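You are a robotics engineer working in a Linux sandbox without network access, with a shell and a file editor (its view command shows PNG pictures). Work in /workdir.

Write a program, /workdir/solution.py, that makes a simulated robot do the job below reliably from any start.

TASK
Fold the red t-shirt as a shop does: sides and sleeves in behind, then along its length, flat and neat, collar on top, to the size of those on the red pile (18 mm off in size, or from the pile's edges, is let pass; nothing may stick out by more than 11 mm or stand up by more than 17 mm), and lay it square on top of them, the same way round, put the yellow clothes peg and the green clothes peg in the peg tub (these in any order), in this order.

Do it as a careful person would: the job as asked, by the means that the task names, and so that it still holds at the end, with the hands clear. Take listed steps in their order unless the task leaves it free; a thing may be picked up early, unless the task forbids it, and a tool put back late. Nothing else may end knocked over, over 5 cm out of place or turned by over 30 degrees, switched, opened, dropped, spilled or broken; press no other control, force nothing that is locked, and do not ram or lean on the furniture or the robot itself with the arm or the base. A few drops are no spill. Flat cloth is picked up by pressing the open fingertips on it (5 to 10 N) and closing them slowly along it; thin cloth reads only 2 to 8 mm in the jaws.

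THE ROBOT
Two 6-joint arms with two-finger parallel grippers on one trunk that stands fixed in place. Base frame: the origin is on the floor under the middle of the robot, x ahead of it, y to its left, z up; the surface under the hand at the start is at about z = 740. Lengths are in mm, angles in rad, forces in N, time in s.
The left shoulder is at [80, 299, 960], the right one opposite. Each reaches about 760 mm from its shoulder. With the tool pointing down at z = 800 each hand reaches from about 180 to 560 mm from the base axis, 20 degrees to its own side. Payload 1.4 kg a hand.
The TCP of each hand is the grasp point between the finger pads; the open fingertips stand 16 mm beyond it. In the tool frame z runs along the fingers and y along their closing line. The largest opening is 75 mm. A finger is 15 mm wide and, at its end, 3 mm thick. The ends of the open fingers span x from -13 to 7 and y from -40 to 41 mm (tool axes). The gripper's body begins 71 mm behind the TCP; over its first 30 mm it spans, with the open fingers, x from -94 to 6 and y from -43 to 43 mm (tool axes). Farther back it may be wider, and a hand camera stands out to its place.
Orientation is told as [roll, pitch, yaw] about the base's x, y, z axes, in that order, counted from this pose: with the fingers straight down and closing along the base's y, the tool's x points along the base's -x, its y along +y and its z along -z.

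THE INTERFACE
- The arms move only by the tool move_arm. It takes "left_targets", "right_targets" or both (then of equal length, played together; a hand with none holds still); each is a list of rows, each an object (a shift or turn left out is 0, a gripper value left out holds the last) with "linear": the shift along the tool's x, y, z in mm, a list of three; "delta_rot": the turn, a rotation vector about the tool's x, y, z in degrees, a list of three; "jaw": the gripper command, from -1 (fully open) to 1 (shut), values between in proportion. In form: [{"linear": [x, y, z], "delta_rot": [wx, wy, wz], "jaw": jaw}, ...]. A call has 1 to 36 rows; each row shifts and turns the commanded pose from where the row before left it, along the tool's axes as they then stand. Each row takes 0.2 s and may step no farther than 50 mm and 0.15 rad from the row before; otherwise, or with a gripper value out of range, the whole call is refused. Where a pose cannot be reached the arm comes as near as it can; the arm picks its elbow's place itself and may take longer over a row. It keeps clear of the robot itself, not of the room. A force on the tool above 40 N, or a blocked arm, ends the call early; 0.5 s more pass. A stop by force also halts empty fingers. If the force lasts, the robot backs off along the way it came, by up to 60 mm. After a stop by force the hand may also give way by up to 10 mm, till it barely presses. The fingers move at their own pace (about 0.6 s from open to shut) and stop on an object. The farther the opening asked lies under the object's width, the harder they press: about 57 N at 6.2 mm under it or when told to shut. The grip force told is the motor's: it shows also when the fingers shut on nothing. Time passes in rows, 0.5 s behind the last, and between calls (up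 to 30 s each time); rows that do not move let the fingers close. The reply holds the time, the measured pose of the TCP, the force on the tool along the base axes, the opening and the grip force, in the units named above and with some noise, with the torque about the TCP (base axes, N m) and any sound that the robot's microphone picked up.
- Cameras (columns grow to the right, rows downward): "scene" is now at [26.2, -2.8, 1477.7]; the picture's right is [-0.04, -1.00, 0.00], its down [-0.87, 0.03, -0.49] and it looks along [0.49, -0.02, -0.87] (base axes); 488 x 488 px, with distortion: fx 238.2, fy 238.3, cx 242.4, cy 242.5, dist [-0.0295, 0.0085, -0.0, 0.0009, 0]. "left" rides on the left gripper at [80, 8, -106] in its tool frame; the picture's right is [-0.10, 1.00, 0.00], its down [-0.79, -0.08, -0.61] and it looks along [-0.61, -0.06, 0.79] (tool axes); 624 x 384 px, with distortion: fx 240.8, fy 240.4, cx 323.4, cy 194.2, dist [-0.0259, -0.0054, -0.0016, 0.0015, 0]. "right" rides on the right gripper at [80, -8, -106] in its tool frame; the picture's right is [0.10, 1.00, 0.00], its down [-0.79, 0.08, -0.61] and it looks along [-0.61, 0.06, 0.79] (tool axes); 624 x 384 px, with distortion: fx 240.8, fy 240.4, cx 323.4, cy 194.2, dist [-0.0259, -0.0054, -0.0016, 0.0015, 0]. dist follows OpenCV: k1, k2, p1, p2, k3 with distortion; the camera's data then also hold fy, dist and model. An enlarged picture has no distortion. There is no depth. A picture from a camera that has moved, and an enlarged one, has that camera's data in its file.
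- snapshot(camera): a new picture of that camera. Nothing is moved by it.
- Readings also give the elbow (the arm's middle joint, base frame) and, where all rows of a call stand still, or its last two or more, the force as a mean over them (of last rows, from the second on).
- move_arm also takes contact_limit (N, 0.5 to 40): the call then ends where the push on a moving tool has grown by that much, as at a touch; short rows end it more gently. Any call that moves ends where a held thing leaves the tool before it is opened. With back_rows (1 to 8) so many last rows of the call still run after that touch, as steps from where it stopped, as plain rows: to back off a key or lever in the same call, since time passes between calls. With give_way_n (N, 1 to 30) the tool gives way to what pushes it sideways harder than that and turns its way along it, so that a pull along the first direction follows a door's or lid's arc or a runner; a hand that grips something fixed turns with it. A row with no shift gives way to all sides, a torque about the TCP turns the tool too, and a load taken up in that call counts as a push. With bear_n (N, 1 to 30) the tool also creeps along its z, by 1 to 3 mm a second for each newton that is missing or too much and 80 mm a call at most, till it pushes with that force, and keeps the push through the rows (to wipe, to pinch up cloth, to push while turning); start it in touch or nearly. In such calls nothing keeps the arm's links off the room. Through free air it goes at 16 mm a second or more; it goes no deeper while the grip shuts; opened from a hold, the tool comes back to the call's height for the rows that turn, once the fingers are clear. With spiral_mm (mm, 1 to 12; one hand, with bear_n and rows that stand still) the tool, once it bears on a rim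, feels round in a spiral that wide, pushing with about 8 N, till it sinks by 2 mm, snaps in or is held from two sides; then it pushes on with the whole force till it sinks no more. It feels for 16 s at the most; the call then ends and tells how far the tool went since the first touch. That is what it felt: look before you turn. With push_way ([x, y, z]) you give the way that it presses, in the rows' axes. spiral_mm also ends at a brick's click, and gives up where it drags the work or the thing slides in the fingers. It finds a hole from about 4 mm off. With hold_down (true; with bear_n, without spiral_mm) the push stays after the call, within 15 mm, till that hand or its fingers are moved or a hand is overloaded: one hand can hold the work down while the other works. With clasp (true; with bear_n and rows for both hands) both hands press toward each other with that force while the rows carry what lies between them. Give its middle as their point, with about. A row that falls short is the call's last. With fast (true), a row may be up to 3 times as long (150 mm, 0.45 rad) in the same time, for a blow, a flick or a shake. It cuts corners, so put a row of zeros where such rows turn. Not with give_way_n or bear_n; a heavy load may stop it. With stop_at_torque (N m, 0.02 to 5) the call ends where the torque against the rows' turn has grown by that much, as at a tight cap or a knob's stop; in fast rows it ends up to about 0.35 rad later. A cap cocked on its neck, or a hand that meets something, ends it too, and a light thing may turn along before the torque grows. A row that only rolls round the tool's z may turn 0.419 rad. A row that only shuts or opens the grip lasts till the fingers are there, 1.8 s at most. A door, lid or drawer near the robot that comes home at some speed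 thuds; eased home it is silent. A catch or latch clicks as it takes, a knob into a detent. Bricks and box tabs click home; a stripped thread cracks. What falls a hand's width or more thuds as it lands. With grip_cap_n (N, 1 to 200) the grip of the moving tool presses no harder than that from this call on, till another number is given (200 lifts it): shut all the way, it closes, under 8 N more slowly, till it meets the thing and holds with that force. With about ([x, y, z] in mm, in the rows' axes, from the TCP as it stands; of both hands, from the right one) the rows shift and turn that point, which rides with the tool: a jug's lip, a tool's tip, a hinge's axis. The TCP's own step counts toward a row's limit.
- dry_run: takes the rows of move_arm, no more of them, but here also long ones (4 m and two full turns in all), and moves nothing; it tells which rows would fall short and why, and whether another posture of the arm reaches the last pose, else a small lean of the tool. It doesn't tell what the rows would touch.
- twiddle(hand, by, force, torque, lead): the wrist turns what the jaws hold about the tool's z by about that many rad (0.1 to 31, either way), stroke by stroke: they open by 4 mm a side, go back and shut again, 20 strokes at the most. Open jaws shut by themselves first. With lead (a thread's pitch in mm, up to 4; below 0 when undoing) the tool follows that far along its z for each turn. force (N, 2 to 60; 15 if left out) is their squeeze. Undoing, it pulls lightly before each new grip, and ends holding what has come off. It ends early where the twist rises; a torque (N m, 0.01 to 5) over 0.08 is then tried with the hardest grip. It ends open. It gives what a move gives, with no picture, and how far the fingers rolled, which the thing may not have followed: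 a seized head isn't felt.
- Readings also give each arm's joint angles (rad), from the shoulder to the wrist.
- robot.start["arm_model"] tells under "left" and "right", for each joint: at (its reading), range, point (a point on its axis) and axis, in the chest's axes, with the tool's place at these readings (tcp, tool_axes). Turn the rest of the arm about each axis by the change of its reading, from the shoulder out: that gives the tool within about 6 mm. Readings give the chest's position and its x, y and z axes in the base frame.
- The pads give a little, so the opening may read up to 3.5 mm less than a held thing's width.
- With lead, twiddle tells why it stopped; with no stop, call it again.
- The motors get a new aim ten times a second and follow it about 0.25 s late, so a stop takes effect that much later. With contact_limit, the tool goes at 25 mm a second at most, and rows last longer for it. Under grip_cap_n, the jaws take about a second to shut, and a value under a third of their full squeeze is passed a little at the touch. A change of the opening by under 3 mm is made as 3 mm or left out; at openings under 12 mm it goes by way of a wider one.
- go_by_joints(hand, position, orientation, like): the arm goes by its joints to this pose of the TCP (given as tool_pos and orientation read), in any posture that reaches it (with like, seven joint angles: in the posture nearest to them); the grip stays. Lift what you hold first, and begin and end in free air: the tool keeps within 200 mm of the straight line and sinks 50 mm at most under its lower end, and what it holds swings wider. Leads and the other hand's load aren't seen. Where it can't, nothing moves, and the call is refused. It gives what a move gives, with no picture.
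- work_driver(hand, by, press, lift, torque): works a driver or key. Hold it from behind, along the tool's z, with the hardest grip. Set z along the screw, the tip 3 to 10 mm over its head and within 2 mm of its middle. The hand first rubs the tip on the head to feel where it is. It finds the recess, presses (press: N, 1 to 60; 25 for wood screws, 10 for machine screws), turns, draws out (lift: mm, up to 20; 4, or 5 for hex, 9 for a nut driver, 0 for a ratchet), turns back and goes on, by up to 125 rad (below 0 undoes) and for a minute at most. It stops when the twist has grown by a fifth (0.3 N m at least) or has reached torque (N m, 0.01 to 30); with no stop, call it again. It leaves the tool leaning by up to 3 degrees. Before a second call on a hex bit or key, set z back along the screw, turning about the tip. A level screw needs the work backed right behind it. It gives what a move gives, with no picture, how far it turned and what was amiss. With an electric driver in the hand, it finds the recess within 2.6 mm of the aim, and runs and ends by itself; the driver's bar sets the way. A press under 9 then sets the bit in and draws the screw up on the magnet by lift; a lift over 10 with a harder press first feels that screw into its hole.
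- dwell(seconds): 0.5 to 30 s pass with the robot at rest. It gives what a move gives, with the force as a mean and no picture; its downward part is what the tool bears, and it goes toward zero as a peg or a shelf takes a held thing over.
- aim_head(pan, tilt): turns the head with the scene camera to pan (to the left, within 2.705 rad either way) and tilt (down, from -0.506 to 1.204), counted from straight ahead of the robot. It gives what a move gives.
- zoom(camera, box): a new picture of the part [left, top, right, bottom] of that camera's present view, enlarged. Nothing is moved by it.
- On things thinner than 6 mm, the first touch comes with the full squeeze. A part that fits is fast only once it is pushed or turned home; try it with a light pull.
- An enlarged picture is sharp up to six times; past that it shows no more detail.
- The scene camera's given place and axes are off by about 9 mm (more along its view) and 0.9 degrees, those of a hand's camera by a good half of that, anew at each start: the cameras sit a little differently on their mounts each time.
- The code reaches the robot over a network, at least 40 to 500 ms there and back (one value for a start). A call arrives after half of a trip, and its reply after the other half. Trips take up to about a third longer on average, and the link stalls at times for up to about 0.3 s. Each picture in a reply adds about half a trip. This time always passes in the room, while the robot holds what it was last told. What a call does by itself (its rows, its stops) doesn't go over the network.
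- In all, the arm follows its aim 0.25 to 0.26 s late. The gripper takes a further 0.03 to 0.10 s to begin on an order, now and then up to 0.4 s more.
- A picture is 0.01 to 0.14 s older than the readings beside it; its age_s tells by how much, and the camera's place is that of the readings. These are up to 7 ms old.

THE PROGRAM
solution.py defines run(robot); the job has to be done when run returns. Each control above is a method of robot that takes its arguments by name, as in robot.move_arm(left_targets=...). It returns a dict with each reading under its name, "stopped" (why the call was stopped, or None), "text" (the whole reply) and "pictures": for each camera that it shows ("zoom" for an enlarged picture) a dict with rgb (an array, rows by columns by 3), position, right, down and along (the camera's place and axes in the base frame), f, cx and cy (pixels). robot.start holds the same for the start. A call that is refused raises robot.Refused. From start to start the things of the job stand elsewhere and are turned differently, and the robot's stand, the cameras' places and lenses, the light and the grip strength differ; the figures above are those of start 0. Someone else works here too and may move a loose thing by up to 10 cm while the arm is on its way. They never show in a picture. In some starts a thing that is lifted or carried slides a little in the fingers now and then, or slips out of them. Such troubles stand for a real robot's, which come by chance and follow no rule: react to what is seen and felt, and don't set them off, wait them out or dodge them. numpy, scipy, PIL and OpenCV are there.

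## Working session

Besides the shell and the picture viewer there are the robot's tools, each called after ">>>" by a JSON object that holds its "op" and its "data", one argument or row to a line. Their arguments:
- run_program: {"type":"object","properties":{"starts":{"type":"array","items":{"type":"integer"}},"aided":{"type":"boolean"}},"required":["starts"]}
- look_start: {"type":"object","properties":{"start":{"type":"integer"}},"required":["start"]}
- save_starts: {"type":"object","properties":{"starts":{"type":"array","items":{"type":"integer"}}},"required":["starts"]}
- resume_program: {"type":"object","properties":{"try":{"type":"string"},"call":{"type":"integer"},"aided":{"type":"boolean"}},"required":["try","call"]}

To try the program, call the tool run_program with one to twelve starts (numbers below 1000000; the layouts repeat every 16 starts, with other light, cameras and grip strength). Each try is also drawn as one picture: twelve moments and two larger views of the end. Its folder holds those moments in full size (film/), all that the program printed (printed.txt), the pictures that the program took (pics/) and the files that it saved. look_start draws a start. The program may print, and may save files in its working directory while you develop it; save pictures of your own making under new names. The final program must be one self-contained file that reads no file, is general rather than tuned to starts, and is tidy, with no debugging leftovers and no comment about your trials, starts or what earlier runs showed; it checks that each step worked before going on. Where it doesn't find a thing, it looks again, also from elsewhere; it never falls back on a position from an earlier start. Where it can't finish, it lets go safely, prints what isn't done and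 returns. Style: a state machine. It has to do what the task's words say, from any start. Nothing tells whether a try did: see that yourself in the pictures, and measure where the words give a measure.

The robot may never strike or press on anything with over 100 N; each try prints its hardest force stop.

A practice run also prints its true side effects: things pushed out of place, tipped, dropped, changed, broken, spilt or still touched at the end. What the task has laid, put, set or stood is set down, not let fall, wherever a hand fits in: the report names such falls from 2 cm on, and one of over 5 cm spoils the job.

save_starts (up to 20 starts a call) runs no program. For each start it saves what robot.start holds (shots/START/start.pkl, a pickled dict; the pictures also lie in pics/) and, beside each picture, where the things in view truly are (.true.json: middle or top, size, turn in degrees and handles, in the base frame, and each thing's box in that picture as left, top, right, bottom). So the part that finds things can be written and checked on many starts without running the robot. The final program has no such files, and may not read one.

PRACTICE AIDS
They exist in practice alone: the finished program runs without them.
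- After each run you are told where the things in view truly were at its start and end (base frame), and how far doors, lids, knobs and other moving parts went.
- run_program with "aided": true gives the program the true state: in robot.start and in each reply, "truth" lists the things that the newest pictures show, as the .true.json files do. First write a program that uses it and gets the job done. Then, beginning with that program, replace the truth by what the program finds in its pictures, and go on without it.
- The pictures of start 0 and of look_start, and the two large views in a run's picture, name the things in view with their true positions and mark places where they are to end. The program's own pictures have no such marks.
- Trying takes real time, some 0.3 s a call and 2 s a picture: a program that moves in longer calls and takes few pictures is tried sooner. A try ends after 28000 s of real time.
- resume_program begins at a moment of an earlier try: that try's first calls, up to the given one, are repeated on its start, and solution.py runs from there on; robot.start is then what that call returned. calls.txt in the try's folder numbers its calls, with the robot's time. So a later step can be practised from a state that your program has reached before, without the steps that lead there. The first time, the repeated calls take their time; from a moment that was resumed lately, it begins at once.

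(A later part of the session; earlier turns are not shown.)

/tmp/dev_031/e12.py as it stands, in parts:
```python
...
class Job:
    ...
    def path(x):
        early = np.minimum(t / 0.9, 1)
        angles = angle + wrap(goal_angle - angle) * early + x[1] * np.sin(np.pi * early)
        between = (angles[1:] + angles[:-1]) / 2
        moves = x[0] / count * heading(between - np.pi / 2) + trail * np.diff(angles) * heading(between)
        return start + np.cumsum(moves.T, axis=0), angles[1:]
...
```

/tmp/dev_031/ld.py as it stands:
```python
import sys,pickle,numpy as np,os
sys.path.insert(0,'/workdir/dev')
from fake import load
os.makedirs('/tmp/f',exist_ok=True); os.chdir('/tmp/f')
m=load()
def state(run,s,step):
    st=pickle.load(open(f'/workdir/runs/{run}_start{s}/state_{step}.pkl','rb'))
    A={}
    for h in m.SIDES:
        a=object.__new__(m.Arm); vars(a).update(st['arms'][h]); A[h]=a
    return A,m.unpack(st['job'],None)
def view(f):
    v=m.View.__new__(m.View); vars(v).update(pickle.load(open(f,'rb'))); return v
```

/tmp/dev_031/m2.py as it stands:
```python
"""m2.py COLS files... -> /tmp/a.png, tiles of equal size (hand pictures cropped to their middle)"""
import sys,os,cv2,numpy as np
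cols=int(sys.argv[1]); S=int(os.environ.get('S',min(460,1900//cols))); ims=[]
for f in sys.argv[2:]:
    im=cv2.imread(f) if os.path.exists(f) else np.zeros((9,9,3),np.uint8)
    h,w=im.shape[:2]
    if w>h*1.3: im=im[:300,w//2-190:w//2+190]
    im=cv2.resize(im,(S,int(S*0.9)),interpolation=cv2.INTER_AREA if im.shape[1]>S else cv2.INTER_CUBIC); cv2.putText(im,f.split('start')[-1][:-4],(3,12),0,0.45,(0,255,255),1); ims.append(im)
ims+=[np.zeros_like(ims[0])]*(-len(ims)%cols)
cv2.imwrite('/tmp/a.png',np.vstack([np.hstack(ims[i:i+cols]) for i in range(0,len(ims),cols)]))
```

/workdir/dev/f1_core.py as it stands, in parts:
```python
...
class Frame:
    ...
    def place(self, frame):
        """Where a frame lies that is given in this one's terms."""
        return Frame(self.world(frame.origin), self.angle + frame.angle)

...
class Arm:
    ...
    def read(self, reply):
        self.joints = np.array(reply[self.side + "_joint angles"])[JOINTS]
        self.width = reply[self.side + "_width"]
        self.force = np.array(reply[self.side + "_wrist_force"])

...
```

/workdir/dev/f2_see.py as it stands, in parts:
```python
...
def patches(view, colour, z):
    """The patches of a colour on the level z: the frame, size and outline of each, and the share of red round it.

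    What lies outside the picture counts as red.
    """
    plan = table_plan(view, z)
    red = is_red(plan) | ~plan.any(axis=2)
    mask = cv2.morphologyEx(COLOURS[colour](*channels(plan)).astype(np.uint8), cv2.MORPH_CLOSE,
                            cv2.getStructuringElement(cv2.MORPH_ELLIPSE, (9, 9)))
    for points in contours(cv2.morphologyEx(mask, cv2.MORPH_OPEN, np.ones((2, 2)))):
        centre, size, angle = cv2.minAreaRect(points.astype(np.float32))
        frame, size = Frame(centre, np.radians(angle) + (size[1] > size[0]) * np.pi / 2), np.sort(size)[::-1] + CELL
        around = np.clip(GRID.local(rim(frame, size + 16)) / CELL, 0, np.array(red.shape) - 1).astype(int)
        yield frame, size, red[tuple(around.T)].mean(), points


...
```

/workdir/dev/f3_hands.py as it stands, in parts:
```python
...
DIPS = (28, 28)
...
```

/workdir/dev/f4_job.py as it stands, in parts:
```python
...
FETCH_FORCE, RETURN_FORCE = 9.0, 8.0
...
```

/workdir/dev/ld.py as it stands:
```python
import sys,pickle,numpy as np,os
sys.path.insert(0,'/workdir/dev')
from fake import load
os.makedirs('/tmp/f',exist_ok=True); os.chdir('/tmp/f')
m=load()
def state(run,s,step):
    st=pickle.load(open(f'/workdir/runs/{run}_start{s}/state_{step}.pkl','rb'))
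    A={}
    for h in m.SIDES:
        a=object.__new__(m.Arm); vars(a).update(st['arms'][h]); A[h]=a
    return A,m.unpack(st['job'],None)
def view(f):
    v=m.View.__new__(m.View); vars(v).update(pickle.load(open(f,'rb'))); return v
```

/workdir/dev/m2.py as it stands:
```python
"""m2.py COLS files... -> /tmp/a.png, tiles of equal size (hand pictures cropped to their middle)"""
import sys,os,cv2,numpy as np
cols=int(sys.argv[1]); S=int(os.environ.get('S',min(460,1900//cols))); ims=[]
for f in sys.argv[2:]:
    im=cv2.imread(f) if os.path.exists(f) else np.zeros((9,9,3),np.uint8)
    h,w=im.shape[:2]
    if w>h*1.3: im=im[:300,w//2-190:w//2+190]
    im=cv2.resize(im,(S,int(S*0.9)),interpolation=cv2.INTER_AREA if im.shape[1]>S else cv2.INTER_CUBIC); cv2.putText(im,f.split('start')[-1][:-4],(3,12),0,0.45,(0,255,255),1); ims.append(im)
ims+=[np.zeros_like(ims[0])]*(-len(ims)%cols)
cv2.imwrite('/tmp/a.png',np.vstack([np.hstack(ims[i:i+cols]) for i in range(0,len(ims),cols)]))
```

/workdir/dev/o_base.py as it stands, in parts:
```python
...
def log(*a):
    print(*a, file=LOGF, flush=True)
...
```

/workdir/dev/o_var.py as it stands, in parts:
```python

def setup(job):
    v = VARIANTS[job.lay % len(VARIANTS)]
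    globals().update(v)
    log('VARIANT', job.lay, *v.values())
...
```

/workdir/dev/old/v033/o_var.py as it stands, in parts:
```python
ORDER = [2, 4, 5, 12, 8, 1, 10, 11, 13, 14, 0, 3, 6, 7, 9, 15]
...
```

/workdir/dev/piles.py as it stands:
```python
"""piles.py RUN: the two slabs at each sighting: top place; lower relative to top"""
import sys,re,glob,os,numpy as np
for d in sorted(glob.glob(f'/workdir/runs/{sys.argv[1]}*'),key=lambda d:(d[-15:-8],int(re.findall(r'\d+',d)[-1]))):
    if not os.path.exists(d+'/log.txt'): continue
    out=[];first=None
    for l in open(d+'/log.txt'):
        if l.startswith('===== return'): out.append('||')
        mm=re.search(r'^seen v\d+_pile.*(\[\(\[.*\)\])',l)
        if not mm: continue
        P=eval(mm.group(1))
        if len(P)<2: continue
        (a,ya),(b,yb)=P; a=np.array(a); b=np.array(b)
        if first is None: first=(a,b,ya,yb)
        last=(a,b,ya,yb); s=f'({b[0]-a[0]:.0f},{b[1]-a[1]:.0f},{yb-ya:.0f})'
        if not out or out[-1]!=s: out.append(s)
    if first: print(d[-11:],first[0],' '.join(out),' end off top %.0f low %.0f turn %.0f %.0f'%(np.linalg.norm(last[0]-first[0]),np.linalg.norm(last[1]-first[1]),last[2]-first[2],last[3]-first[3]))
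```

```bash
cd /workdir/dev; sed -i 's/cv2.MORPH_OPEN, np.ones((2, 2)))):/cv2.MORPH_OPEN, np.ones((3, 3)))):/' f2_see.py; python3 - <<'E'
s=open('o_var.py').read()
i=s.index('def setup'); j=s.index('def top')
s=s[:i]+'''ORDER = [4, 5, 9, 8, 12, 2, 0, 1, 3, 6, 13, 15, 7, 10, 11, 14]
def setup(job):
    k = ORDER.index(job.lay) if job.lay in ORDER else 0
    v = dict(DIPS=[(28, 28), (28, 0)][k % 2], RETURN_FORCE=13.0, FETCH_FORCE=13.0)
    globals().update(v)
    log('VARIANT', job.lay, *v.values())
'''+s[j:]
open('o_var.py','w').write(s)
E
python3 mk.py o_var; python3 t_reg.py '03[23]' | grep -v "load \[" | head -40; python3 t_fake.py 3 13 15| cut -c1-170
```

```text
032_start32 ('v04_tub', 'hand') old [453.9 277.1] new [452.4 275.6]
032_start32 ('v05_green_peg', 'scene') old [352.1 212.9] new [350.6 211.4]
032_start32 ('v06_yellow_peg', 'scene') old [323.6 350.7] new [321.8 348.5]
     tracked scene [-0.7 -0.1] -1.2 old ('0.1', '-4.4', '-3.5')
032_start32 ('v14_tub', 'hand') old [453.2 276.3] new [451.7 274.8]
032_start32 ('v15_green_peg', 'scene') old [352.1 212.9] new [350.6 211.4]
032_start32 ('v16_yellow_peg', 'scene') old [323.6 350.9] new [321.8 348.5]
032_start32 ('v17_green_peg', 'hand') old [354.6 209.7] new [353.1 208.2]
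032_start32 ('v18_tub', 'hand') old [453.  277.8] new [451.5 276.2]
032_start32 ('v19_green_peg', 'hand') old [463.5 273.2] new [462.  271.8]
032_start32 ('v21_tub', 'hand') old [453.  274.3] new [451.5 272.8]
032_start32 ('v22_yellow_peg', 'hand') old [426. 274.] new None
032_start33 ('v04_tub', 'hand') old [429.2 195.2] new [427.8 193.8]
032_start33 ('v05_green_peg', 'scene') old [228.3 129.5] new [226.8 128. ]
032_start33 ('v06_yellow_peg', 'scene') old [333.2 150.2] new [331.7 148.7]
     tracked scene [-0.1  2.6] -0.5 old ('-1.1', '-2.6', '-1.9')
032_start33 ('v12_tub', 'scene') old [424.8 193.8] new [423.2 192.2]
032_start33 ('v13_green_peg', 'scene') old [228.3 129.5] new [226.8 128. ]
032_start33 ('v14_yellow_peg', 'scene') old [333.1 150.1] new [331.6 148.6]
032_start33 ('v17_tub', 'scene') old [423.2 193.8] new [421.8 192.2]
032_start33 ('v18_green_peg', 'hand') old [437.2 191.5] new [435.8 190. ]
032_start33 ('v19_yellow_peg', 'hand') old [333.5 143.6] new [332.  142.1]
032_start33 ('v21_yellow_peg', 'hand') old [404.2 190.8] new [402. 190.]
032_start34 ('v03_tub', 'scene') old [497.8 129.1] new [496.3 127.6]
032_start34 ('v04_green_peg', 'scene') old [375.  -20.8] new [372.  -22.2]
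032_start34 ('v06_green_peg', 'hand') old [379.5 -18.5] new [378. -20.]
032_start34 ('v07_green_peg', 'hand') old [369.   73.8] new [367.5  71.5]
     tracked scene [-2.3  6. ] 0.2 old ('-0.2', '-0.8', '-1.5')
032_start34 ('v13_tub', 'scene') old [497.7 129.1] new [496.2 127.6]
032_start34 ('v14_green_peg', 'scene') old [365.2  73. ] new [363.   71.5]
032_start34 ('v15_yellow_peg', 'scene') old [397.2 185.7] new [395.7 184.2]
032_start34 ('v16_green_peg', 'hand') old [370.5  74.5] new [368.2  73. ]
032_start34 ('v18_green_peg', 'hand') old [515.2 133.8] new [513.8 132.2]
032_start34 ('v19_yellow_peg', 'hand') old [398.3 181.8] new [396.8 180.3]
032_start34 ('v20_tub', 'hand') old [502.6 128.8] new [501.1 127.3]
032_start37 ('v03_tub', 'scene') old [550.8  85.8] new [549.2  84.2]
032_start37 ('v04_green_peg', 'scene') old [410.9   8.9] new [409.4   7.4]
     tracked scene [-2.  -1.2] 0.5 old ('3.1', '-1.4', '2.9')
032_start37 ('v14_tub', 'scene') old [550.8  85.8] new [549.2  84.2]
032_start37 ('v15_green_peg', 'scene') old [411.   47.5] new [408.8  46. ]
3
t 181.89999999999876 undone []
13
t 183.49999999999866 undone []
15
t 165.29999999999953 undone []
```

```bash
cd /workdir/dev; python3 t_reg.py '03[123]' | grep "None"; cat > /tmp/tp.py <<'E'
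import sys; sys.path.insert(0,'/workdir/dev')
from ld import *
import glob,cv2,re
rows=[]
for f in sorted(glob.glob('/workdir/runs/03[12]_start*/v*_peg.pkl')+glob.glob('/workdir/runs/029_start*/v*_peg.pkl')):
    c=f.split('_')[-2]; v=view(f); P=[(s.round(),fr) for fr,s,r,_ in m.patches(v,c,749) if s[0]>25 and s[1]<50 and fr.origin[1]>-200 and fr.origin[0]>170 and (c=='green' or r<.35)]
    if P: rows.append((P[0][0][0],P[0][0][1],f[14:-4],v.place[2]>1400))
L=np.array([r[:2] for r in rows]); print(np.percentile(L,[0,2,10,50,90,98,100],axis=0).T)
for r in rows:
    if r[0]<74 or r[0]>98 or r[1]<15 or r[1]>38: print(r)
E
python3 /tmp/tp.py; python3 m2.py 2 ../runs/032_start32/v22_yellow_peg.jpg ../runs/032_start32/v21_tub.jpg
```

```text
     tracked None
032_start32 ('v22_yellow_peg', 'hand') old [426. 274.] new None
032_start46 ('v06_yellow_peg', 'scene') old None new [310.8 432.5]
032_start46 ('v08_yellow_peg', 'scene') old None new [310.8 432.6]
032_start46 ('v10_yellow_peg', 'scene') old None new [310.7 432.8]
032_start46 ('v12_yellow_peg', 'scene') old None new [310.8 432.8]
032_start46 ('v14_yellow_peg', 'scene') old None new [310.8 432.6]
032_start46 ('v20_yellow_peg', 'scene') old None new [310.8 432.6]
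032_start46 ('v22_yellow_peg', 'scene') old None new [310.7 432.8]
032_start46 ('v24_yellow_peg', 'scene') old None new [310.8 432.5]
032_start46 ('v26_yellow_peg', 'scene') old None new [310.7 432.8]
032_start46 ('v28_yellow_peg', 'scene') old None new [310.8 432.6]
032_start52 ('v07_pile', 'scene') old None new [ 350.4 -728. ]
[[66.  72.  78.4 82.  85.  86.  90. ]
 [18.  21.  22.  25.  30.  32.  34. ]]
(np.float64(72.0), np.float64(21.0), '029_start16/v22_yellow_peg', np.False_)
(np.float64(69.0), np.float64(24.0), '029_start22/v05_yellow_peg', np.True_)
(np.float64(69.0), np.float64(24.0), '029_start22/v08_yellow_peg', np.True_)
(np.float64(72.0), np.float64(27.0), '031_start15/v21_green_peg', np.True_)
(np.float64(69.0), np.float64(20.0), '031_start2/v20_yellow_peg', np.False_)
(np.float64(66.0), np.float64(18.0), '032_start32/v22_yellow_peg', np.False_)
(np.float64(70.0), np.float64(26.0), '032_start38/v05_yellow_peg', np.True_)
(np.float64(70.0), np.float64(26.0), '032_start38/v13_yellow_peg', np.True_)
```

View /tmp/a.png

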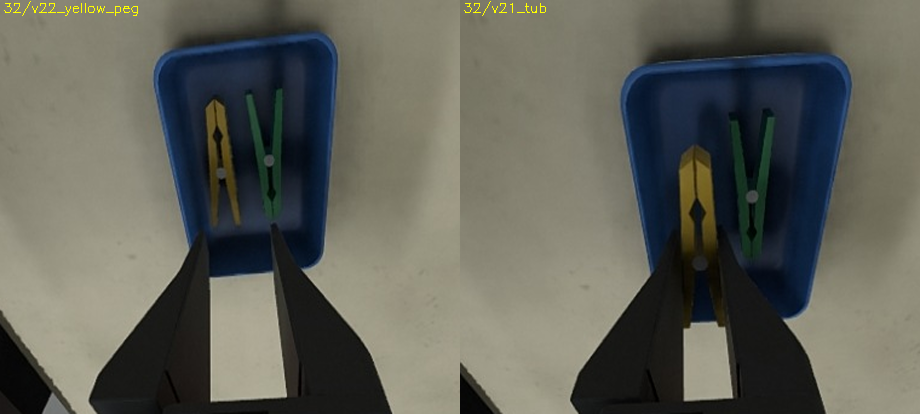

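```bash
cd /workdir; ls; ls dev; wc -l dev/f1_core.py dev/f2_see.py dev/f3_hands.py dev/f4_job.py; cat dev/f1_core.py
```

```text
dev
pics
runs
shots
solution.py
start0
build.py
cal.py
cal2.pkl
cal2.py
cal3.py
cal4.py
clear.py
clear2.py
devlog.py
e1.py
e10.py
e11.py
e12.py
e13.py
e14.py
e15.py
e2.py
e3.py
e4.py
e5.py
e6.py
e7.py
e8.py
e9.py
f1_core.py
f2_see.py
f3_hands.py
f4_job.py
fake.py
kin.py
layouts.py
ld.py
lib0.py
lib1.py
m2.py
mk.py
mont.py
o_base.py
o_cyc.py
o_dry.py
o_plain.py
o_var.py
old
onpile.py
p1_core.py
p2_cloth.py
piles.py
rect.py
sides.py
strips.py
sumr.py
t_cal.py
t_fake.py
t_ik.py
t_pile.py
t_probe.py
t_reach.py
t_reg.py
t_see.py
t_sh.py
tmpl.py
tops.py
  703 dev/f1_core.py
  205 dev/f2_see.py
  262 dev/f3_hands.py
  427 dev/f4_job.py
 1597 total
"""Folds the red t-shirt, lays it on the pile, then puts the two clothes pegs in the tub."""
from itertools import chain, islice, product

import cv2
import numpy as np
from scipy.optimize import least_squares
from scipy.spatial import cKDTree
from scipy.spatial.transform import Rotation

# Lengths are in mm, angles in rad, forces in N.
TABLE = 740.0
CLOTH = TABLE + 2.5
SIDES, SIGNS = ("left", "right"), (1, -1)
UP = np.array([0.0, 0.0, 1.0])


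class Trouble(Exception):
    """A step did not work."""


class Barred(Trouble):
    """A move was not begun, since an arm could not have made it."""


# ---------------------------------------------------------------- geometry

def unit(v):
    v = np.asarray(v, float)
    return v / np.linalg.norm(v)


def heading(angle):
    return np.array([np.cos(angle), np.sin(angle)])


def bearing(v):
    return float(np.arctan2(v[1], v[0]))


def wrap(angle):
    return (angle + np.pi) % (2 * np.pi) - np.pi


def at(xy, z):
    return np.array([xy[0], xy[1], z], float)


def skew(a):
    return np.array([[0, -a[2], a[1]], [a[2], 0, -a[0]], [-a[1], a[0], 0]], float)


def turn(vector):
    return cv2.Rodrigues(np.asarray(vector, float))[0]


def turn_vector(matrix):
    return Rotation.from_matrix(matrix).as_rotvec()


def dot(a, b):
    return (a * b).sum(axis=-1)


def cross(a, b):
    return a[..., [1, 2, 0]] * b[..., [2, 0, 1]] - a[..., [2, 0, 1]] * b[..., [1, 2, 0]]


def attitude(yaw, pitch=0.0, lean=0.0):
    """Tool axes: the hand camera faces `yaw`; the fingers are tipped that way by `pitch`, and to its left by `lean`."""
    return turn([0, 0, yaw]) @ turn([lean, 0, 0]) @ turn([0, -pitch, 0]) @ np.diag([-1.0, 1.0, -1.0])


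def spun(tool, angle):
    return turn(angle * UP) @ tool


def tipped(tool, way):
    """The tool with its fingers tipped toward a level direction, by that vector's length."""
    return turn([way[1], -way[0], 0]) @ tool


def facing(tool):
    """The yaw and the pitch of an attitude."""
    return bearing(tool[:, 1]) - np.pi / 2, float(np.arctan2(-tool[2, 0], -tool[2, 2]))


def swing(a, b, t):
    """The attitude at fraction t of the way from attitude a to attitude b."""
    return a @ turn(t * turn_vector(a.T @ b))


def blend(a, b, t):
    """The pose at fraction t of the way from pose a to pose b."""
    return a[0] + t * (b[0] - a[0]), swing(a[1], b[1], t)


def stride(a, b):
    return np.linalg.norm(b[0] - a[0]), np.linalg.norm(turn_vector(a[1].T @ b[1]))


class Frame:
    """A place and a direction on the table; u runs along the direction and v to its left."""

    def __init__(self, origin, angle):
        self.origin, self.angle = np.array(origin[:2], float), float(angle)
        self.axes = np.array([heading(angle), heading(angle + np.pi / 2)])

    def world(self, uv):
        return np.asarray(uv, float) @ self.axes + self.origin

    def local(self, xy):
        return (np.asarray(xy, float)[..., :2] - self.origin) @ self.axes.T

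    def place(self, frame):
        """Where a frame lies that is given in this one's terms."""
        return Frame(self.world(frame.origin), self.angle + frame.angle)

    def relate(self, frame):
        """A frame in this one's terms."""
        return Frame(self.local(frame.origin), wrap(frame.angle - self.angle))


def distance(a, b):
    return float(np.linalg.norm(a.origin - b.origin))


def rectangle(length, width):
    return np.array([[1, 1], [1, -1], [-1, -1], [-1, 1]]) * [length / 2, width / 2]


def room(frame, size, points):
    """How far the nearest of some points lies outside a rectangle centred on a frame."""
    gaps = np.abs(frame.local(np.atleast_2d(points))) - np.divide(size, 2)
    return float((np.linalg.norm(np.maximum(gaps, 0), axis=1) + np.minimum(gaps.max(axis=1), 0)).min())


def fractions(count):
    return np.arange(1, count + 1) / count


def resample(knots, step):
    """Rows at even steps along a line of knots; the first three columns count as the place."""
    knots = np.array(knots, float)
    lengths = np.r_[0, np.cumsum(np.linalg.norm(np.diff(knots[:, :3], axis=0), axis=1) + 1e-6)]
    marks = lengths[-1] * fractions(int(lengths[-1] / step) + 1)
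    return np.stack([np.interp(marks, lengths, column) for column in knots.T], axis=1)


# ---------------------------------------------------------------- arms

JOINTS = [0, 1, 3, 4, 5, 6]
FRICTION = np.radians([0.4, 0.3, 0.92, 0.95, 0.78, 0.74])
SHOULDER_FRICTION = np.radians([0, 0.12, 0, 0, 0, 0])
STIFFNESS = np.array([80.0, 80.0, 80.0, 10.0, 10.0, 10.0])
FLEX = np.array([0.06, 0.15, 0.55])
TIP = np.array([0.0, 0.0, 16.0])
OPEN = 75.0
PLATE = np.array([169.0, 841.0])
HAND_PARTS = np.array([[80, 0, -106, 23], [6, 62, -75, 8], [6, -62, -75, 8], [-94, 62, -75, 8], [-94, -62, -75, 8]])
HAND_BULK = np.array([[-44, 0, -150, 43], [-44, 0, -120, 24], [0, 0, -110, 14], [40, 0, -108, 14], [80, 0, -106, 16],
                      [-16, 0, -45, 15], [-5, 0, 0, 15]] + [[x, y, -85, 15] for x in (-75, -44, -13) for y in (-42, 0, 42)])
TURNS = np.array(list(product(np.arange(-8, 9) * 0.07, repeat=3)))
SHOULDER_OUT, UPPER_ARM, FOREARM, FOREARM_BENT, WRIST, HAND, HAND_BENT = 20.0, 264.0, 252.3, 0.2404, 74.0, 182.4, 44.0


class Arm:
    """One arm: its joints as read and as commanded, and how its true pose differs from the readings."""

    def __init__(self, side, start):
        model = start["arm_model"][side]
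        chest = np.array(start["chest position"])
        self.side = side
        self.zero = np.array(model["at"])[JOINTS]
        self.points = np.array(model["point"])[JOINTS] + chest
        self.axes = np.array([unit(model["axis"][j]) for j in JOINTS])
        self.skews = [(skew(a), skew(a) @ skew(a)) for a in self.axes]
        self.limits = np.array(model["range"])[JOINTS] + [0.07, -0.07]
        self.limits[2, 0] = FOREARM_BENT + 0.3
        self.tcp = np.array(model["tcp"]) + chest
        self.tool = Rotation.from_matrix(np.array(model["tool_axes"]).T).as_matrix()
        self.base = self.points[0, :2]
        self.offset, self.flex = np.zeros(6), FLEX.copy()
        picture = start["pictures"][side]
        self.eye = self.tool.T @ (picture["position"] - self.tcp)
        self.eye_axes = self.tool.T @ camera_axes(picture)
        self.opening = OPEN
        self.read(start)
        self.rest()

    def read(self, reply):
        self.joints = np.array(reply[self.side + "_joint angles"])[JOINTS]
        self.width = reply[self.side + "_width"]
        self.force = np.array(reply[self.side + "_wrist_force"])

    def rest(self):
        """Takes the arm's present readings for what it was last told."""
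        self.aim, self.command = self.joints, self.chain(self.joints)[:2]

    def chain(self, q):
        """TCP, tool axes, joint points and joint axes of the rigid arm."""
        spin, shift = np.eye(3), np.zeros(3)
        points, axes = np.empty((6, 3)), np.empty((6, 3))
        for j, angle in enumerate(q - self.zero):
            points[j], axes[j] = spin @ self.points[j] + shift, spin @ self.axes[j]
            spin = spin @ (np.eye(3) + np.sin(angle) * self.skews[j][0] + (1 - np.cos(angle)) * self.skews[j][1])
            shift = points[j] - spin @ self.points[j]
        return spin @ self.tcp + shift, spin @ self.tool, points, axes

    def unchain(self, point, tools):
        """Elbow-up joint angles of the rigid arm that put the fingertips at a point, for each of some attitudes."""
        x, z, sign = tools[..., 0], tools[..., 2], self.axes[0, 2]
        wrist = point - HAND_BENT * x - HAND * z - at(self.base, self.points[1, 2])
        facing = np.arctan2(wrist[:, 1], wrist[:, 0])
        out = np.c_[np.cos(facing), np.sin(facing), np.zeros(len(x))]
        tilt = np.arctan2(dot(z, out), -z[:, 2])
        level = -np.cos(tilt)[:, None] * out - np.sin(tilt)[:, None] * UP
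        far, high = dot(wrist, out) - SHOULDER_OUT - WRIST * np.sin(tilt), wrist[:, 2] + WRIST * np.cos(tilt)
        elbow = np.arccos(np.clip((far ** 2 + high ** 2 - UPPER_ARM ** 2 - FOREARM ** 2)
                                  / (2 * UPPER_ARM * FOREARM), -1, 1))
        shoulder = np.arctan2(far, high) - np.arctan2(FOREARM * np.sin(elbow), UPPER_ARM + FOREARM * np.cos(elbow))
        return np.c_[sign * facing, shoulder, elbow + FOREARM_BENT, np.pi - tilt - shoulder - elbow - FOREARM_BENT,
                     np.pi / 2 - sign * np.arcsin(dot(z, cross(UP, out))),
                     sign * np.arctan2(dot(x, cross(z, level)), dot(x, level))]

    def weight(self, q):
        """Torque of the arm's own weight about the shoulder, elbow and wrist, in N m."""
        tcp, tool, points, axes = self.chain(q)
        centres = np.array([(points[1] + points[2]) / 2, (points[2] + points[3]) / 2, points[3], points[4],
                            tcp + tool @ [-35, 0, -100]])
        masses = np.array([1.2, 1.0, 0.45, 0.4, 0.8]) * 9.81e-3
        return np.array([masses[j - 1:] @ cross(centres[j - 1:] - points[j], -UP) @ axes[j] for j in (1, 2, 3)])

    def bend(self, q):
        """True joint angles less the read ones."""
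        return self.offset + np.radians(np.r_[0, self.flex * self.weight(q), 0, 0])

    def friction(self, q):
        """How far a turning joint trails its command."""
        return FRICTION + SHOULDER_FRICTION * abs(self.weight(q)[0])

    def give(self, q, force):
        """How far the soft joints must be commanded beyond q for the fingertips to press with a force."""
        tcp, tool, points, axes = self.chain(q)
        return cross(axes, tcp + tool @ TIP - points) @ force / 1000 / STIFFNESS

    def clears_plate(self, q):
        """Whether the hand's camera and body, commanded to q, stay off the robot's base plate."""
        tcp, tool = self.chain(q)[:2]
        gaps = (tcp + HAND_PARTS[:, :3] @ tool.T)[:, [0, 2]] - PLATE
        return bool((gaps.max(axis=1) > HAND_PARTS[:, 3]).all())

    def bulk(self, q):
        """Balls (centre and radius) that fill the arm and its hand."""
        tcp, tool, points, _ = self.chain(q)
        links = np.vstack([np.linspace(points[j], points[j + 1], count) for j, count in ((1, 9), (2, 9), (3, 3))])
        return np.vstack([np.c_[links, np.full(len(links), 46)], np.c_[tcp + HAND_BULK[:, :3] @ tool.T, HAND_BULK[:, 3]]])

    def pose(self, q=None):
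        """True pose of the point between the fingertips, at the present joint readings unless others are given."""
        q = self.joints if q is None else q
        tcp, tool = self.chain(q + self.bend(q))[:2]
        return tcp + tool @ TIP, tool

    def goal(self):
        return self.pose(self.aim)

    def outward(self, point):
        return bearing(point[:2] - self.base)

    def range_to(self, point):
        return float(np.linalg.norm(point[:2] - self.base))

    def holds(self, least=1.0):
        """Whether the fingers were told to shut and have something between them."""
        return self.opening == 0 and self.width >= least

    def first_of(self, point, tools):
        """Joint readings for the first of some attitudes that the arm's joints and the base plate allow at a point."""
        angles = self.unchain(point, tools)
        parts = point + (HAND_PARTS[:, :3] - TIP) @ tools.transpose(0, 2, 1)
        chosen = angles[0]
        for _ in range(2):
            readings = angles - self.bend(chosen)
            (tcp, tool), (tip, true_tool) = self.chain(chosen)[:2], self.pose(chosen)
            gaps = (tcp + ((parts - tip) @ true_tool + TIP) @ tool.T)[..., [0, 2]] - PLATE
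            good = ((readings > self.limits[:, 0]) & (readings < self.limits[:, 1])).all(axis=1)
            good &= (angles[:, 2] > self.limits[2, 0]) & (gaps.max(axis=2) > HAND_PARTS[:, 3] + 3).all(axis=1)
            if not good.any():
                return None
            chosen = readings[np.argmax(good)]
        return chosen

    def solve(self, pose, yield_by=0.0):
        """Joint readings that bring the fingertips to a pose, or None.

        The hand turns away from the attitude as far as it must, by yield_by at most; it rather tips outward or inward.
        """
        point, tool = pose
        q = self.first_of(point, tool[None])
        if q is not None or not yield_by:
            return q
        tips = np.outer(np.arange(0.015, yield_by, 0.015), [1, -1]).ravel()
        others = TURNS[np.linalg.norm(TURNS, axis=1) < yield_by]
        turns = np.vstack([tips[:, None] * at(heading(self.outward(point) - np.pi / 2), 0), others])
        order = np.argsort(np.r_[np.abs(tips), 1.4 * np.linalg.norm(others, axis=1) + 0.05])
        return self.first_of(point, Rotation.from_rotvec(turns[order]).as_matrix() @ tool)

    def reach(self, pose, yield_by=0.0):
        q = self.solve(pose, yield_by)
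        if q is None:
            raise Barred(f"the {self.side} hand cannot reach {np.round(pose[0])}")
        return q


def clearance(balls, others):
    return float((np.linalg.norm(balls[:, None, :3] - others[:, :3], axis=2) - balls[:, 3:] - others[:, 3]).min())


class Body:
    """Moves the arms along true poses, making up for the joints' friction."""

    def __init__(self, robot):
        self.robot = robot
        self.arms = {side: Arm(side, robot.start) for side in SIDES}

    def take(self, reply):
        for arm in self.arms.values():
            arm.read(reply)
        return reply

    def wait(self, seconds):
        return self.take(self.robot.dwell(seconds=seconds))

    def send(self, tracks, widths=None, **options):
        """Commands joint tracks of equal length as rows, with an opening for each row if given."""
        poses = {s: [self.arms[s].command] + [self.arms[s].chain(q)[:2] for q in tracks[s]] for s in tracks}
        rows, reached = {s: [] for s in tracks}, {s: [] for s in tracks}
        for i in range(len(next(iter(tracks.values())))):
            strides = [stride(poses[s][i], poses[s][i + 1]) for s in tracks]
            parts = int(max(max(length / 49, angle / 0.147) for length, angle in strides)) + 1
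            for s in tracks:
                before = poses[s][i]
                for k in range(1, parts + 1):
                    after = blend(poses[s][i], poses[s][i + 1], k / parts)
                    row = step_row(before, after)
                    if widths and s in widths:
                        row["jaw"] = jaw(widths[s][i])
                    rows[s].append(row)
< truncated lines 424-492 >
...f, sides, opening, **options):
        """Sets the opening of some hands and leaves the arms as they are."""
        for side in sides:
            self.arms[side].opening = opening
        return self.take(self.robot.move_arm(**{s + "_targets": [{"jaw": jaw(opening)}] for s in sides}, **options))


def step_row(before, after):
    return {"linear": (before[1].T @ (after[0] - before[0])).tolist(),
            "delta_rot": np.degrees(turn_vector(before[1].T @ after[1])).tolist()}


def jaw(width):
    return float(np.clip(1 - 2 * width / OPEN, -1, 1))


# ---------------------------------------------------------------- cameras

def camera_axes(picture):
    return Rotation.from_matrix(np.array([picture["right"], picture["down"], picture["along"]]).T).as_matrix()


class View:
    """A picture with the true place and axes of its camera."""

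    def __init__(self, picture, place, axes):
        self.rgb, self.place, self.axes = picture["rgb"], place, axes
        self.focus = np.array([picture["f"], picture.get("fy", picture["f"])], float)
        self.centre = np.array([picture["cx"], picture["cy"]], float)
        self.lens = np.array(picture.get("dist", np.zeros(5)), float)

    def project(self, points):
        local = (np.asarray(points, float) - self.place) @ self.axes
        depth = np.maximum(local[..., 2], 1e-3)
        x, y = local[..., 0] / depth, local[..., 1] / depth
        k1, k2, p1, p2, k3 = self.lens
        r = np.minimum(x * x + y * y, 3.0)
        gain = 1 + r * (k1 + r * (k2 + r * k3))
        bent = np.stack([x * gain + 2 * p1 * x * y + p2 * (r + 2 * x * x),
                         y * gain + p1 * (r + 2 * y * y) + 2 * p2 * x * y], -1)
        return bent * self.focus + self.centre

    def sights(self, pixels):
        """Lines of sight in the camera's own axes."""
        flat = ((np.asarray(pixels, float).reshape(-1, 2) - self.centre) / self.focus)[:, None]
        flat = cv2.undistortPointsIter(flat, np.eye(3), self.lens, None, None, (3, 20, 1e-7))[:, 0]
        return np.c_[flat, np.ones(len(flat))]

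    def onto(self, pixels, z):
        rays = self.sights(pixels) @ self.axes.T
        return self.place[:2] + rays[:, :2] * ((z - self.place[2]) / np.minimum(rays[:, 2], -1e-3))[:, None]

    def plan(self, frame, us, vs, z):
        """The picture as seen from above on the level z: rows are the u and columns the v of a frame."""
        grid = frame.world(np.stack(np.meshgrid(us, vs, indexing="ij"), -1))
        pixels = self.project(np.dstack([grid, np.full(grid.shape[:2], z)])).astype(np.float32)
        return cv2.remap(self.rgb, pixels[..., 0], pixels[..., 1], cv2.INTER_LINEAR)


def channels(rgb, blur=0.7):
    return cv2.split(cv2.GaussianBlur(rgb.astype(np.float32), (0, 0), blur))


def is_red(rgb):
    r, g, b = channels(rgb)
    return (g < 0.62 * r) & (b < 0.62 * r) & (b > 0.45 * g) & (r > 45)


def red_edges(rgb):
    """Pixels, to a fraction, where red meets something lighter."""
    r, g, _ = channels(rgb)
    level = g - 0.65 * r
    dark = cv2.dilate((r < 70).astype(np.uint8), np.ones((3, 3))) > 0
    found = []
    for down, right in ((1, 0), (0, 1)):
        a, b = level[:level.shape[0] - down, :level.shape[1] - right], level[down:, right:]
        rows, cols = np.nonzero((a * b < 0) & (np.abs(a - b) > 5) & ~dark[:a.shape[0], :a.shape[1]])
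        t = a[rows, cols] / (a[rows, cols] - b[rows, cols])
        found.append(np.c_[cols + t * right, rows + t * down])
    return np.vstack(found)


# ---------------------------------------------------------------- the shirt's pattern and calibration on it

# u runs from the hem to the collar, v from the middle to one side.
HALF_SHIRT = np.array([[0, 182], [295, 182], [281, 220], [379, 281], [388, 274.5], [429, 206], [457, 152],
                       [487, 73], [499, 57], [488, 35]], float)
SHIRT = np.vstack([HALF_SHIRT, [[483.5, 0]], HALF_SHIRT[::-1] * [1, -1]])
PRINT = np.array([[291, -42.5], [291, 42.5], [377, 42.5], [377, -42.5]])
FINGER_ENDS = np.array([[3.2, -38.6, 16.0], [3.2, 38.6, 16.0]])


class Outline:
    """Closed lines on the table, as close points with their normals."""

    def __init__(self, polygons, keep=None):
        points, normals = [], []
        for polygon in polygons:
            for a, b in zip(polygon, np.roll(polygon, -1, axis=0)):
                count = int(np.linalg.norm(b - a) / 1.5) + 1
                points.append(a + (b - a) * (np.arange(count)[:, None] + 0.5) / count)
                normals.append(np.tile(unit(b - a)[::-1] * [1, -1], (count, 1)))
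        self.points, self.normals = np.vstack(points), np.vstack(normals)
        if keep:
            kept = keep(*self.points.T)
            self.points, self.normals = self.points[kept], self.normals[kept]
        self.tree = cKDTree(self.points)


def register(view, outline, pivot, spread, scales, start=None):
    """The shift and the turn about a pivot that make a camera see the cloth's edges on an outline.

    Returns them (mm, degrees), the number of edge pixels that fit, and the information matrix.
    """
    pixels = red_edges(view.rgb)
    x = np.zeros(6) if start is None else np.array(start, float)
    if len(pixels) < 30:
        return x, 0, np.zeros((6, 6))
    sights = view.sights(pixels) @ view.axes.T
    prior = np.diag(np.repeat(spread, 3) ** -2.0)
    for scale in scales:
        spin = turn(np.radians(x[3:]))
        place, rays = pivot + spin @ (view.place - pivot) + x[:3], sights @ spin.T
        rays = rays[rays[:, 2] < -0.15]
        spots = place + rays * ((CLOTH - place[2]) / rays[:, 2])[:, None]
        gap, nearest = outline.tree.query(spots[:, :2])
        normals = outline.normals[nearest]
        planes = np.c_[normals, -(normals * rays[:, :2]).sum(axis=1) / rays[:, 2]]
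        per_mm = view.focus[0] * rays[:, 2] / (CLOTH - place[2]) / np.linalg.norm(planes, axis=1)
        errors = ((spots[:, :2] - outline.points[nearest]) * normals).sum(axis=1) * per_mm
        slopes = np.c_[planes, np.radians(cross(spots - pivot - x[:3], planes))] * per_mm[:, None]
        weights = (gap * per_mm < 5 * scale) / (scale ** 2 + errors ** 2) / 12
        information = (slopes.T * weights) @ slopes
        x = x - np.linalg.solve(information + prior, (slopes.T * weights) @ errors + prior @ x)
    return x, int((gap * per_mm < 1.5).sum()), information


COARSE = [25, 20, 16, 12, 10, 8, 6, 5, 4, 3, 2, 2, 1.5, 1, 1, 0.8, 0.8]


def finger_pixels(pictures, expected):
    """Where the two open fingertips show in a hand camera: the tops of what stays dark in all its pictures."""
    light = np.percentile([p["rgb"].max(axis=2) for p in pictures], 75, axis=0).astype(np.float32)
    found = []
    for u, v in np.round(expected).astype(int):
        patch = cv2.resize(light[v - 30:v + 45, u - 30:u + 30], None, fx=4, fy=4, interpolation=cv2.INTER_LINEAR)
        dark = patch < (np.percentile(patch, 4) + np.median(patch[:60])) / 2
        count, labels, stats, _ = cv2.connectedComponentsWithStats(dark.astype(np.uint8))
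        if count < 2:
            return expected
        rows, cols = np.nonzero(labels == 1 + np.argmax(stats[1:, cv2.CC_STAT_AREA]))
        top = rows < rows.min() + 8
        found.append([u - 30 + (cols[top].mean() - 1.5) / 4, v - 30 + (rows.min() - 2) / 4])
    return np.array(found)


class Eyes:
    """The cameras, and the calibration that puts them and the two arms in one frame."""

    def __init__(self, body):
        self.body, self.robot = body, body.robot
        self.shift, self.spin = np.zeros(3), np.eye(3)
        self.whole = None

    def scene_view(self, picture):
        axes = camera_axes(picture)
        return View(picture, picture["position"] + axes @ self.shift, axes @ self.spin)

    def aim(self, pan, tilt):
        self.body.take(self.robot.aim_head(pan=pan, tilt=tilt))
        return self.scene()

    def scene(self):
        self.whole = self.scene_view(self.robot.snapshot(camera="scene")["pictures"]["scene"])
        return self.whole

    def close_up(self, points, margin=30.0):
        """An enlarged scene picture of the part of the table that holds some points."""
        corners = [at(p + np.array(d) * margin, z) for p in np.asarray(points, float)[:, :2]
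                   for d in ((1, 1), (1, -1), (-1, 1), (-1, -1)) for z in (TABLE, TABLE + 50)]
        pixels = self.whole.project(corners)
        size = np.array(self.whole.rgb.shape[1::-1]) - 1
        half = min(max(np.ptp(pixels, axis=0).max() / 2, 42), size.min() / 2)
        middle = np.clip((pixels.min(axis=0) + pixels.max(axis=0)) / 2, half, size - half)
        box = [int(v) for v in np.r_[middle - half, middle + half]]
        return self.scene_view(self.robot.zoom(camera="scene", box=box)["pictures"]["zoom"])

    def hand_picture(self, side):
        return self.robot.snapshot(camera=side)["pictures"][side]

    def hand_view(self, side, picture=None, joints=None):
        arm = self.body.arms[side]
        tip, tool = arm.pose(joints)
        picture = self.hand_picture(side) if picture is None else picture
        return View(picture, tip + tool @ (arm.eye - TIP), tool @ arm.eye_axes)

    def look_at(self, side, point, depth):
        """Takes a hand to where its camera has a point clear of the fingers, and returns that view."""
        arm = self.body.arms[side]
        tool = attitude(arm.outward(point), np.clip((arm.range_to(point) - 370) / 400, -0.3, 0.6))
        self.body.travel({side: (point - tool @ (arm.eye - TIP + [-0.28 * depth, 0, depth]), tool)})
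        return self.hand_view(side)

    def fit_scene(self, view, shirt):
        """Corrects the scene camera so that it sees the flat shirt at a given place."""
        outline = Outline([shirt.world(SHIRT), shirt.world(PRINT)])
        x, fitting, _ = register(view, outline, view.place, (10.0, 1.0), COARSE)
        given = view.axes @ self.spin.T
        self.shift = self.shift + given.T @ x[:3]
        view.place, view.axes = view.place + x[:3], turn(np.radians(x[3:])) @ view.axes
        self.spin = given.T @ view.axes
        return fitting

    def fit_mount(self, side, pictures):
        """Places a hand camera by where it sees its own open fingertips."""
        arm = self.body.arms[side]
        view = View(pictures[0], arm.eye, arm.eye_axes)
        rays = view.sights(finger_pixels(pictures, view.project(FINGER_ENDS))) @ arm.eye_axes.T
        depths = np.linalg.lstsq(np.c_[-rays[0], rays[1]], FINGER_ENDS[1] - FINGER_ENDS[0], rcond=None)[0]
        eye = FINGER_ENDS.mean(axis=0) - (rays * depths[:, None]).mean(axis=0)
        if np.linalg.norm(eye - arm.eye) < 32:
            arm.eye = eye

    def fit_arms(self, shots, shirt):
        """Fits the joints' errors and the shirt's place to hand pictures of the flat shirt.

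        shots holds (side, joint readings, picture). Returns the shirt's place and each picture's misfit in mm.
        """
        arms, seen = self.body.arms, shirt
        mounts = {side: (arm.eye.copy(), arm.eye_axes.copy()) for side, arm in arms.items()}
        spread = np.r_[[1.0, 1.5, 1.5, 2.5, 2.5, 2.5], [0.06, 0.2, 0.5], [0.6] * 3]
        spread = np.r_[spread, spread, 15.0, 15.0, 1.0]
        x, scatter = np.zeros(27), np.diag([1.8] * 3 + [0.3] * 3) ** 2
        for wide in (True, False, False):
            outline, equations = Outline([shirt.world(SHIRT), shirt.world(PRINT)]), []
            for side, joints, picture in shots:
                arm, view = arms[side], self.hand_view(side, picture, joints)
                tip, tool = arm.pose(joints)
                starts = [np.zeros(6)] + ([np.r_[0, 0, 0, 4 * d] for d in np.vstack([np.eye(3), -np.eye(3)])] * wide)
                fits = [register(view, outline, tip, (15.0, 4.0), COARSE[0 if wide else 4:], s) for s in starts]
                change, fitting, information = max(fits, key=lambda fit: fit[1])
                _, _, points, axes = arm.chain(joints + arm.bend(joints))
                by_joint = np.c_[np.radians(cross(axes, tip - points)), axes].T
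                slopes, first = np.zeros((6, 27)), 12 * SIDES.index(side)
                slopes[:, first:first + 12] = np.c_[by_joint, by_joint[:, 1:4] * arm.weight(joints),
                                                    np.vstack([np.zeros((3, 3)), tool])]
                slopes[:2, 24:26] = -np.eye(2)
                slopes[:, 26] = -np.r_[np.radians(cross(UP, tip - at(shirt.origin, 0))), UP]
                noise = np.linalg.inv(information + 1e-4 * np.eye(6)) + scatter * (1 if fitting > 150 else 100)
                equations.append((np.linalg.inv(np.linalg.cholesky(noise)), slopes, change + slopes @ x))
            trust = np.ones(len(equations))
            for _ in range(8):
                rows = np.vstack([t * w @ s for t, (w, s, _) in zip(trust, equations)] + [np.diag(1 / spread)])
                sides = np.concatenate([t * w @ c for t, (w, _, c) in zip(trust, equations)] + [np.zeros(27)])
                x = np.linalg.lstsq(rows, sides, rcond=None)[0]
                trust = np.array([(1 + np.sum((w @ (s @ x - c)) ** 2) / 12) ** -0.5 for w, s, c in equations])
            for side, values in zip(SIDES, x[:24].reshape(2, 12)):
                arm, spin = arms[side], turn(np.radians(values[9:]))
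                arm.offset, arm.flex = np.radians(values[:6]), FLEX + values[6:9]
                arm.eye, arm.eye_axes = TIP + spin @ (mounts[side][0] - TIP), spin @ mounts[side][1]
            shirt = Frame(seen.origin + x[24:26], seen.angle + np.radians(x[26]))
        return shirt, np.array([np.linalg.norm((s @ x - c)[:3]) for _, s, c in equations])


def survey_poses(arm, shirt, corner, far_corner, count):
    """Varied poses over a part of the table from which the hand's camera sees much of the shirt's outline."""
    chance = np.random.default_rng(7)
    marks = Outline([shirt.world(SHIRT), shirt.world(PRINT)]).points[::12]
    marks = np.c_[marks, np.full(len(marks), CLOTH)]
    poses = []
    for k in range(count):
        share = np.array([k * 0.618 % 1, (k + 0.5) / count])
        point = at(corner + share * np.subtract(far_corner, corner), TABLE + (280 if k % 4 == 2 else 100))
        options = []
        for _ in range(6):
            yaw = arm.outward(point) + chance.uniform(-1.3, 1.3)
            q = arm.solve((point, attitude(yaw, *chance.uniform(-0.2, 0.2, 2))), 0.75)
            if q is not None:
                tool = arm.pose(q)[1]
                local = (marks - point - tool @ (arm.eye - TIP)) @ tool @ arm.eye_axes
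                flat = local[:, :2] / np.maximum(local[:, 2:], 1)
                seen = flat[(np.abs(flat[:, 0]) < 1.2) & (flat[:, 1] > -0.72) & (flat[:, 1] < -0.05)]
                if len(seen) > 8:
                    options.append((np.linalg.det(np.cov(seen.T)) * len(seen), (point, tool)))
        if options:
            poses.append(max(options, key=lambda option: option[0])[1])
    return sorted(poses, key=lambda pose: bearing(-pose[1][:2, 0]))
```

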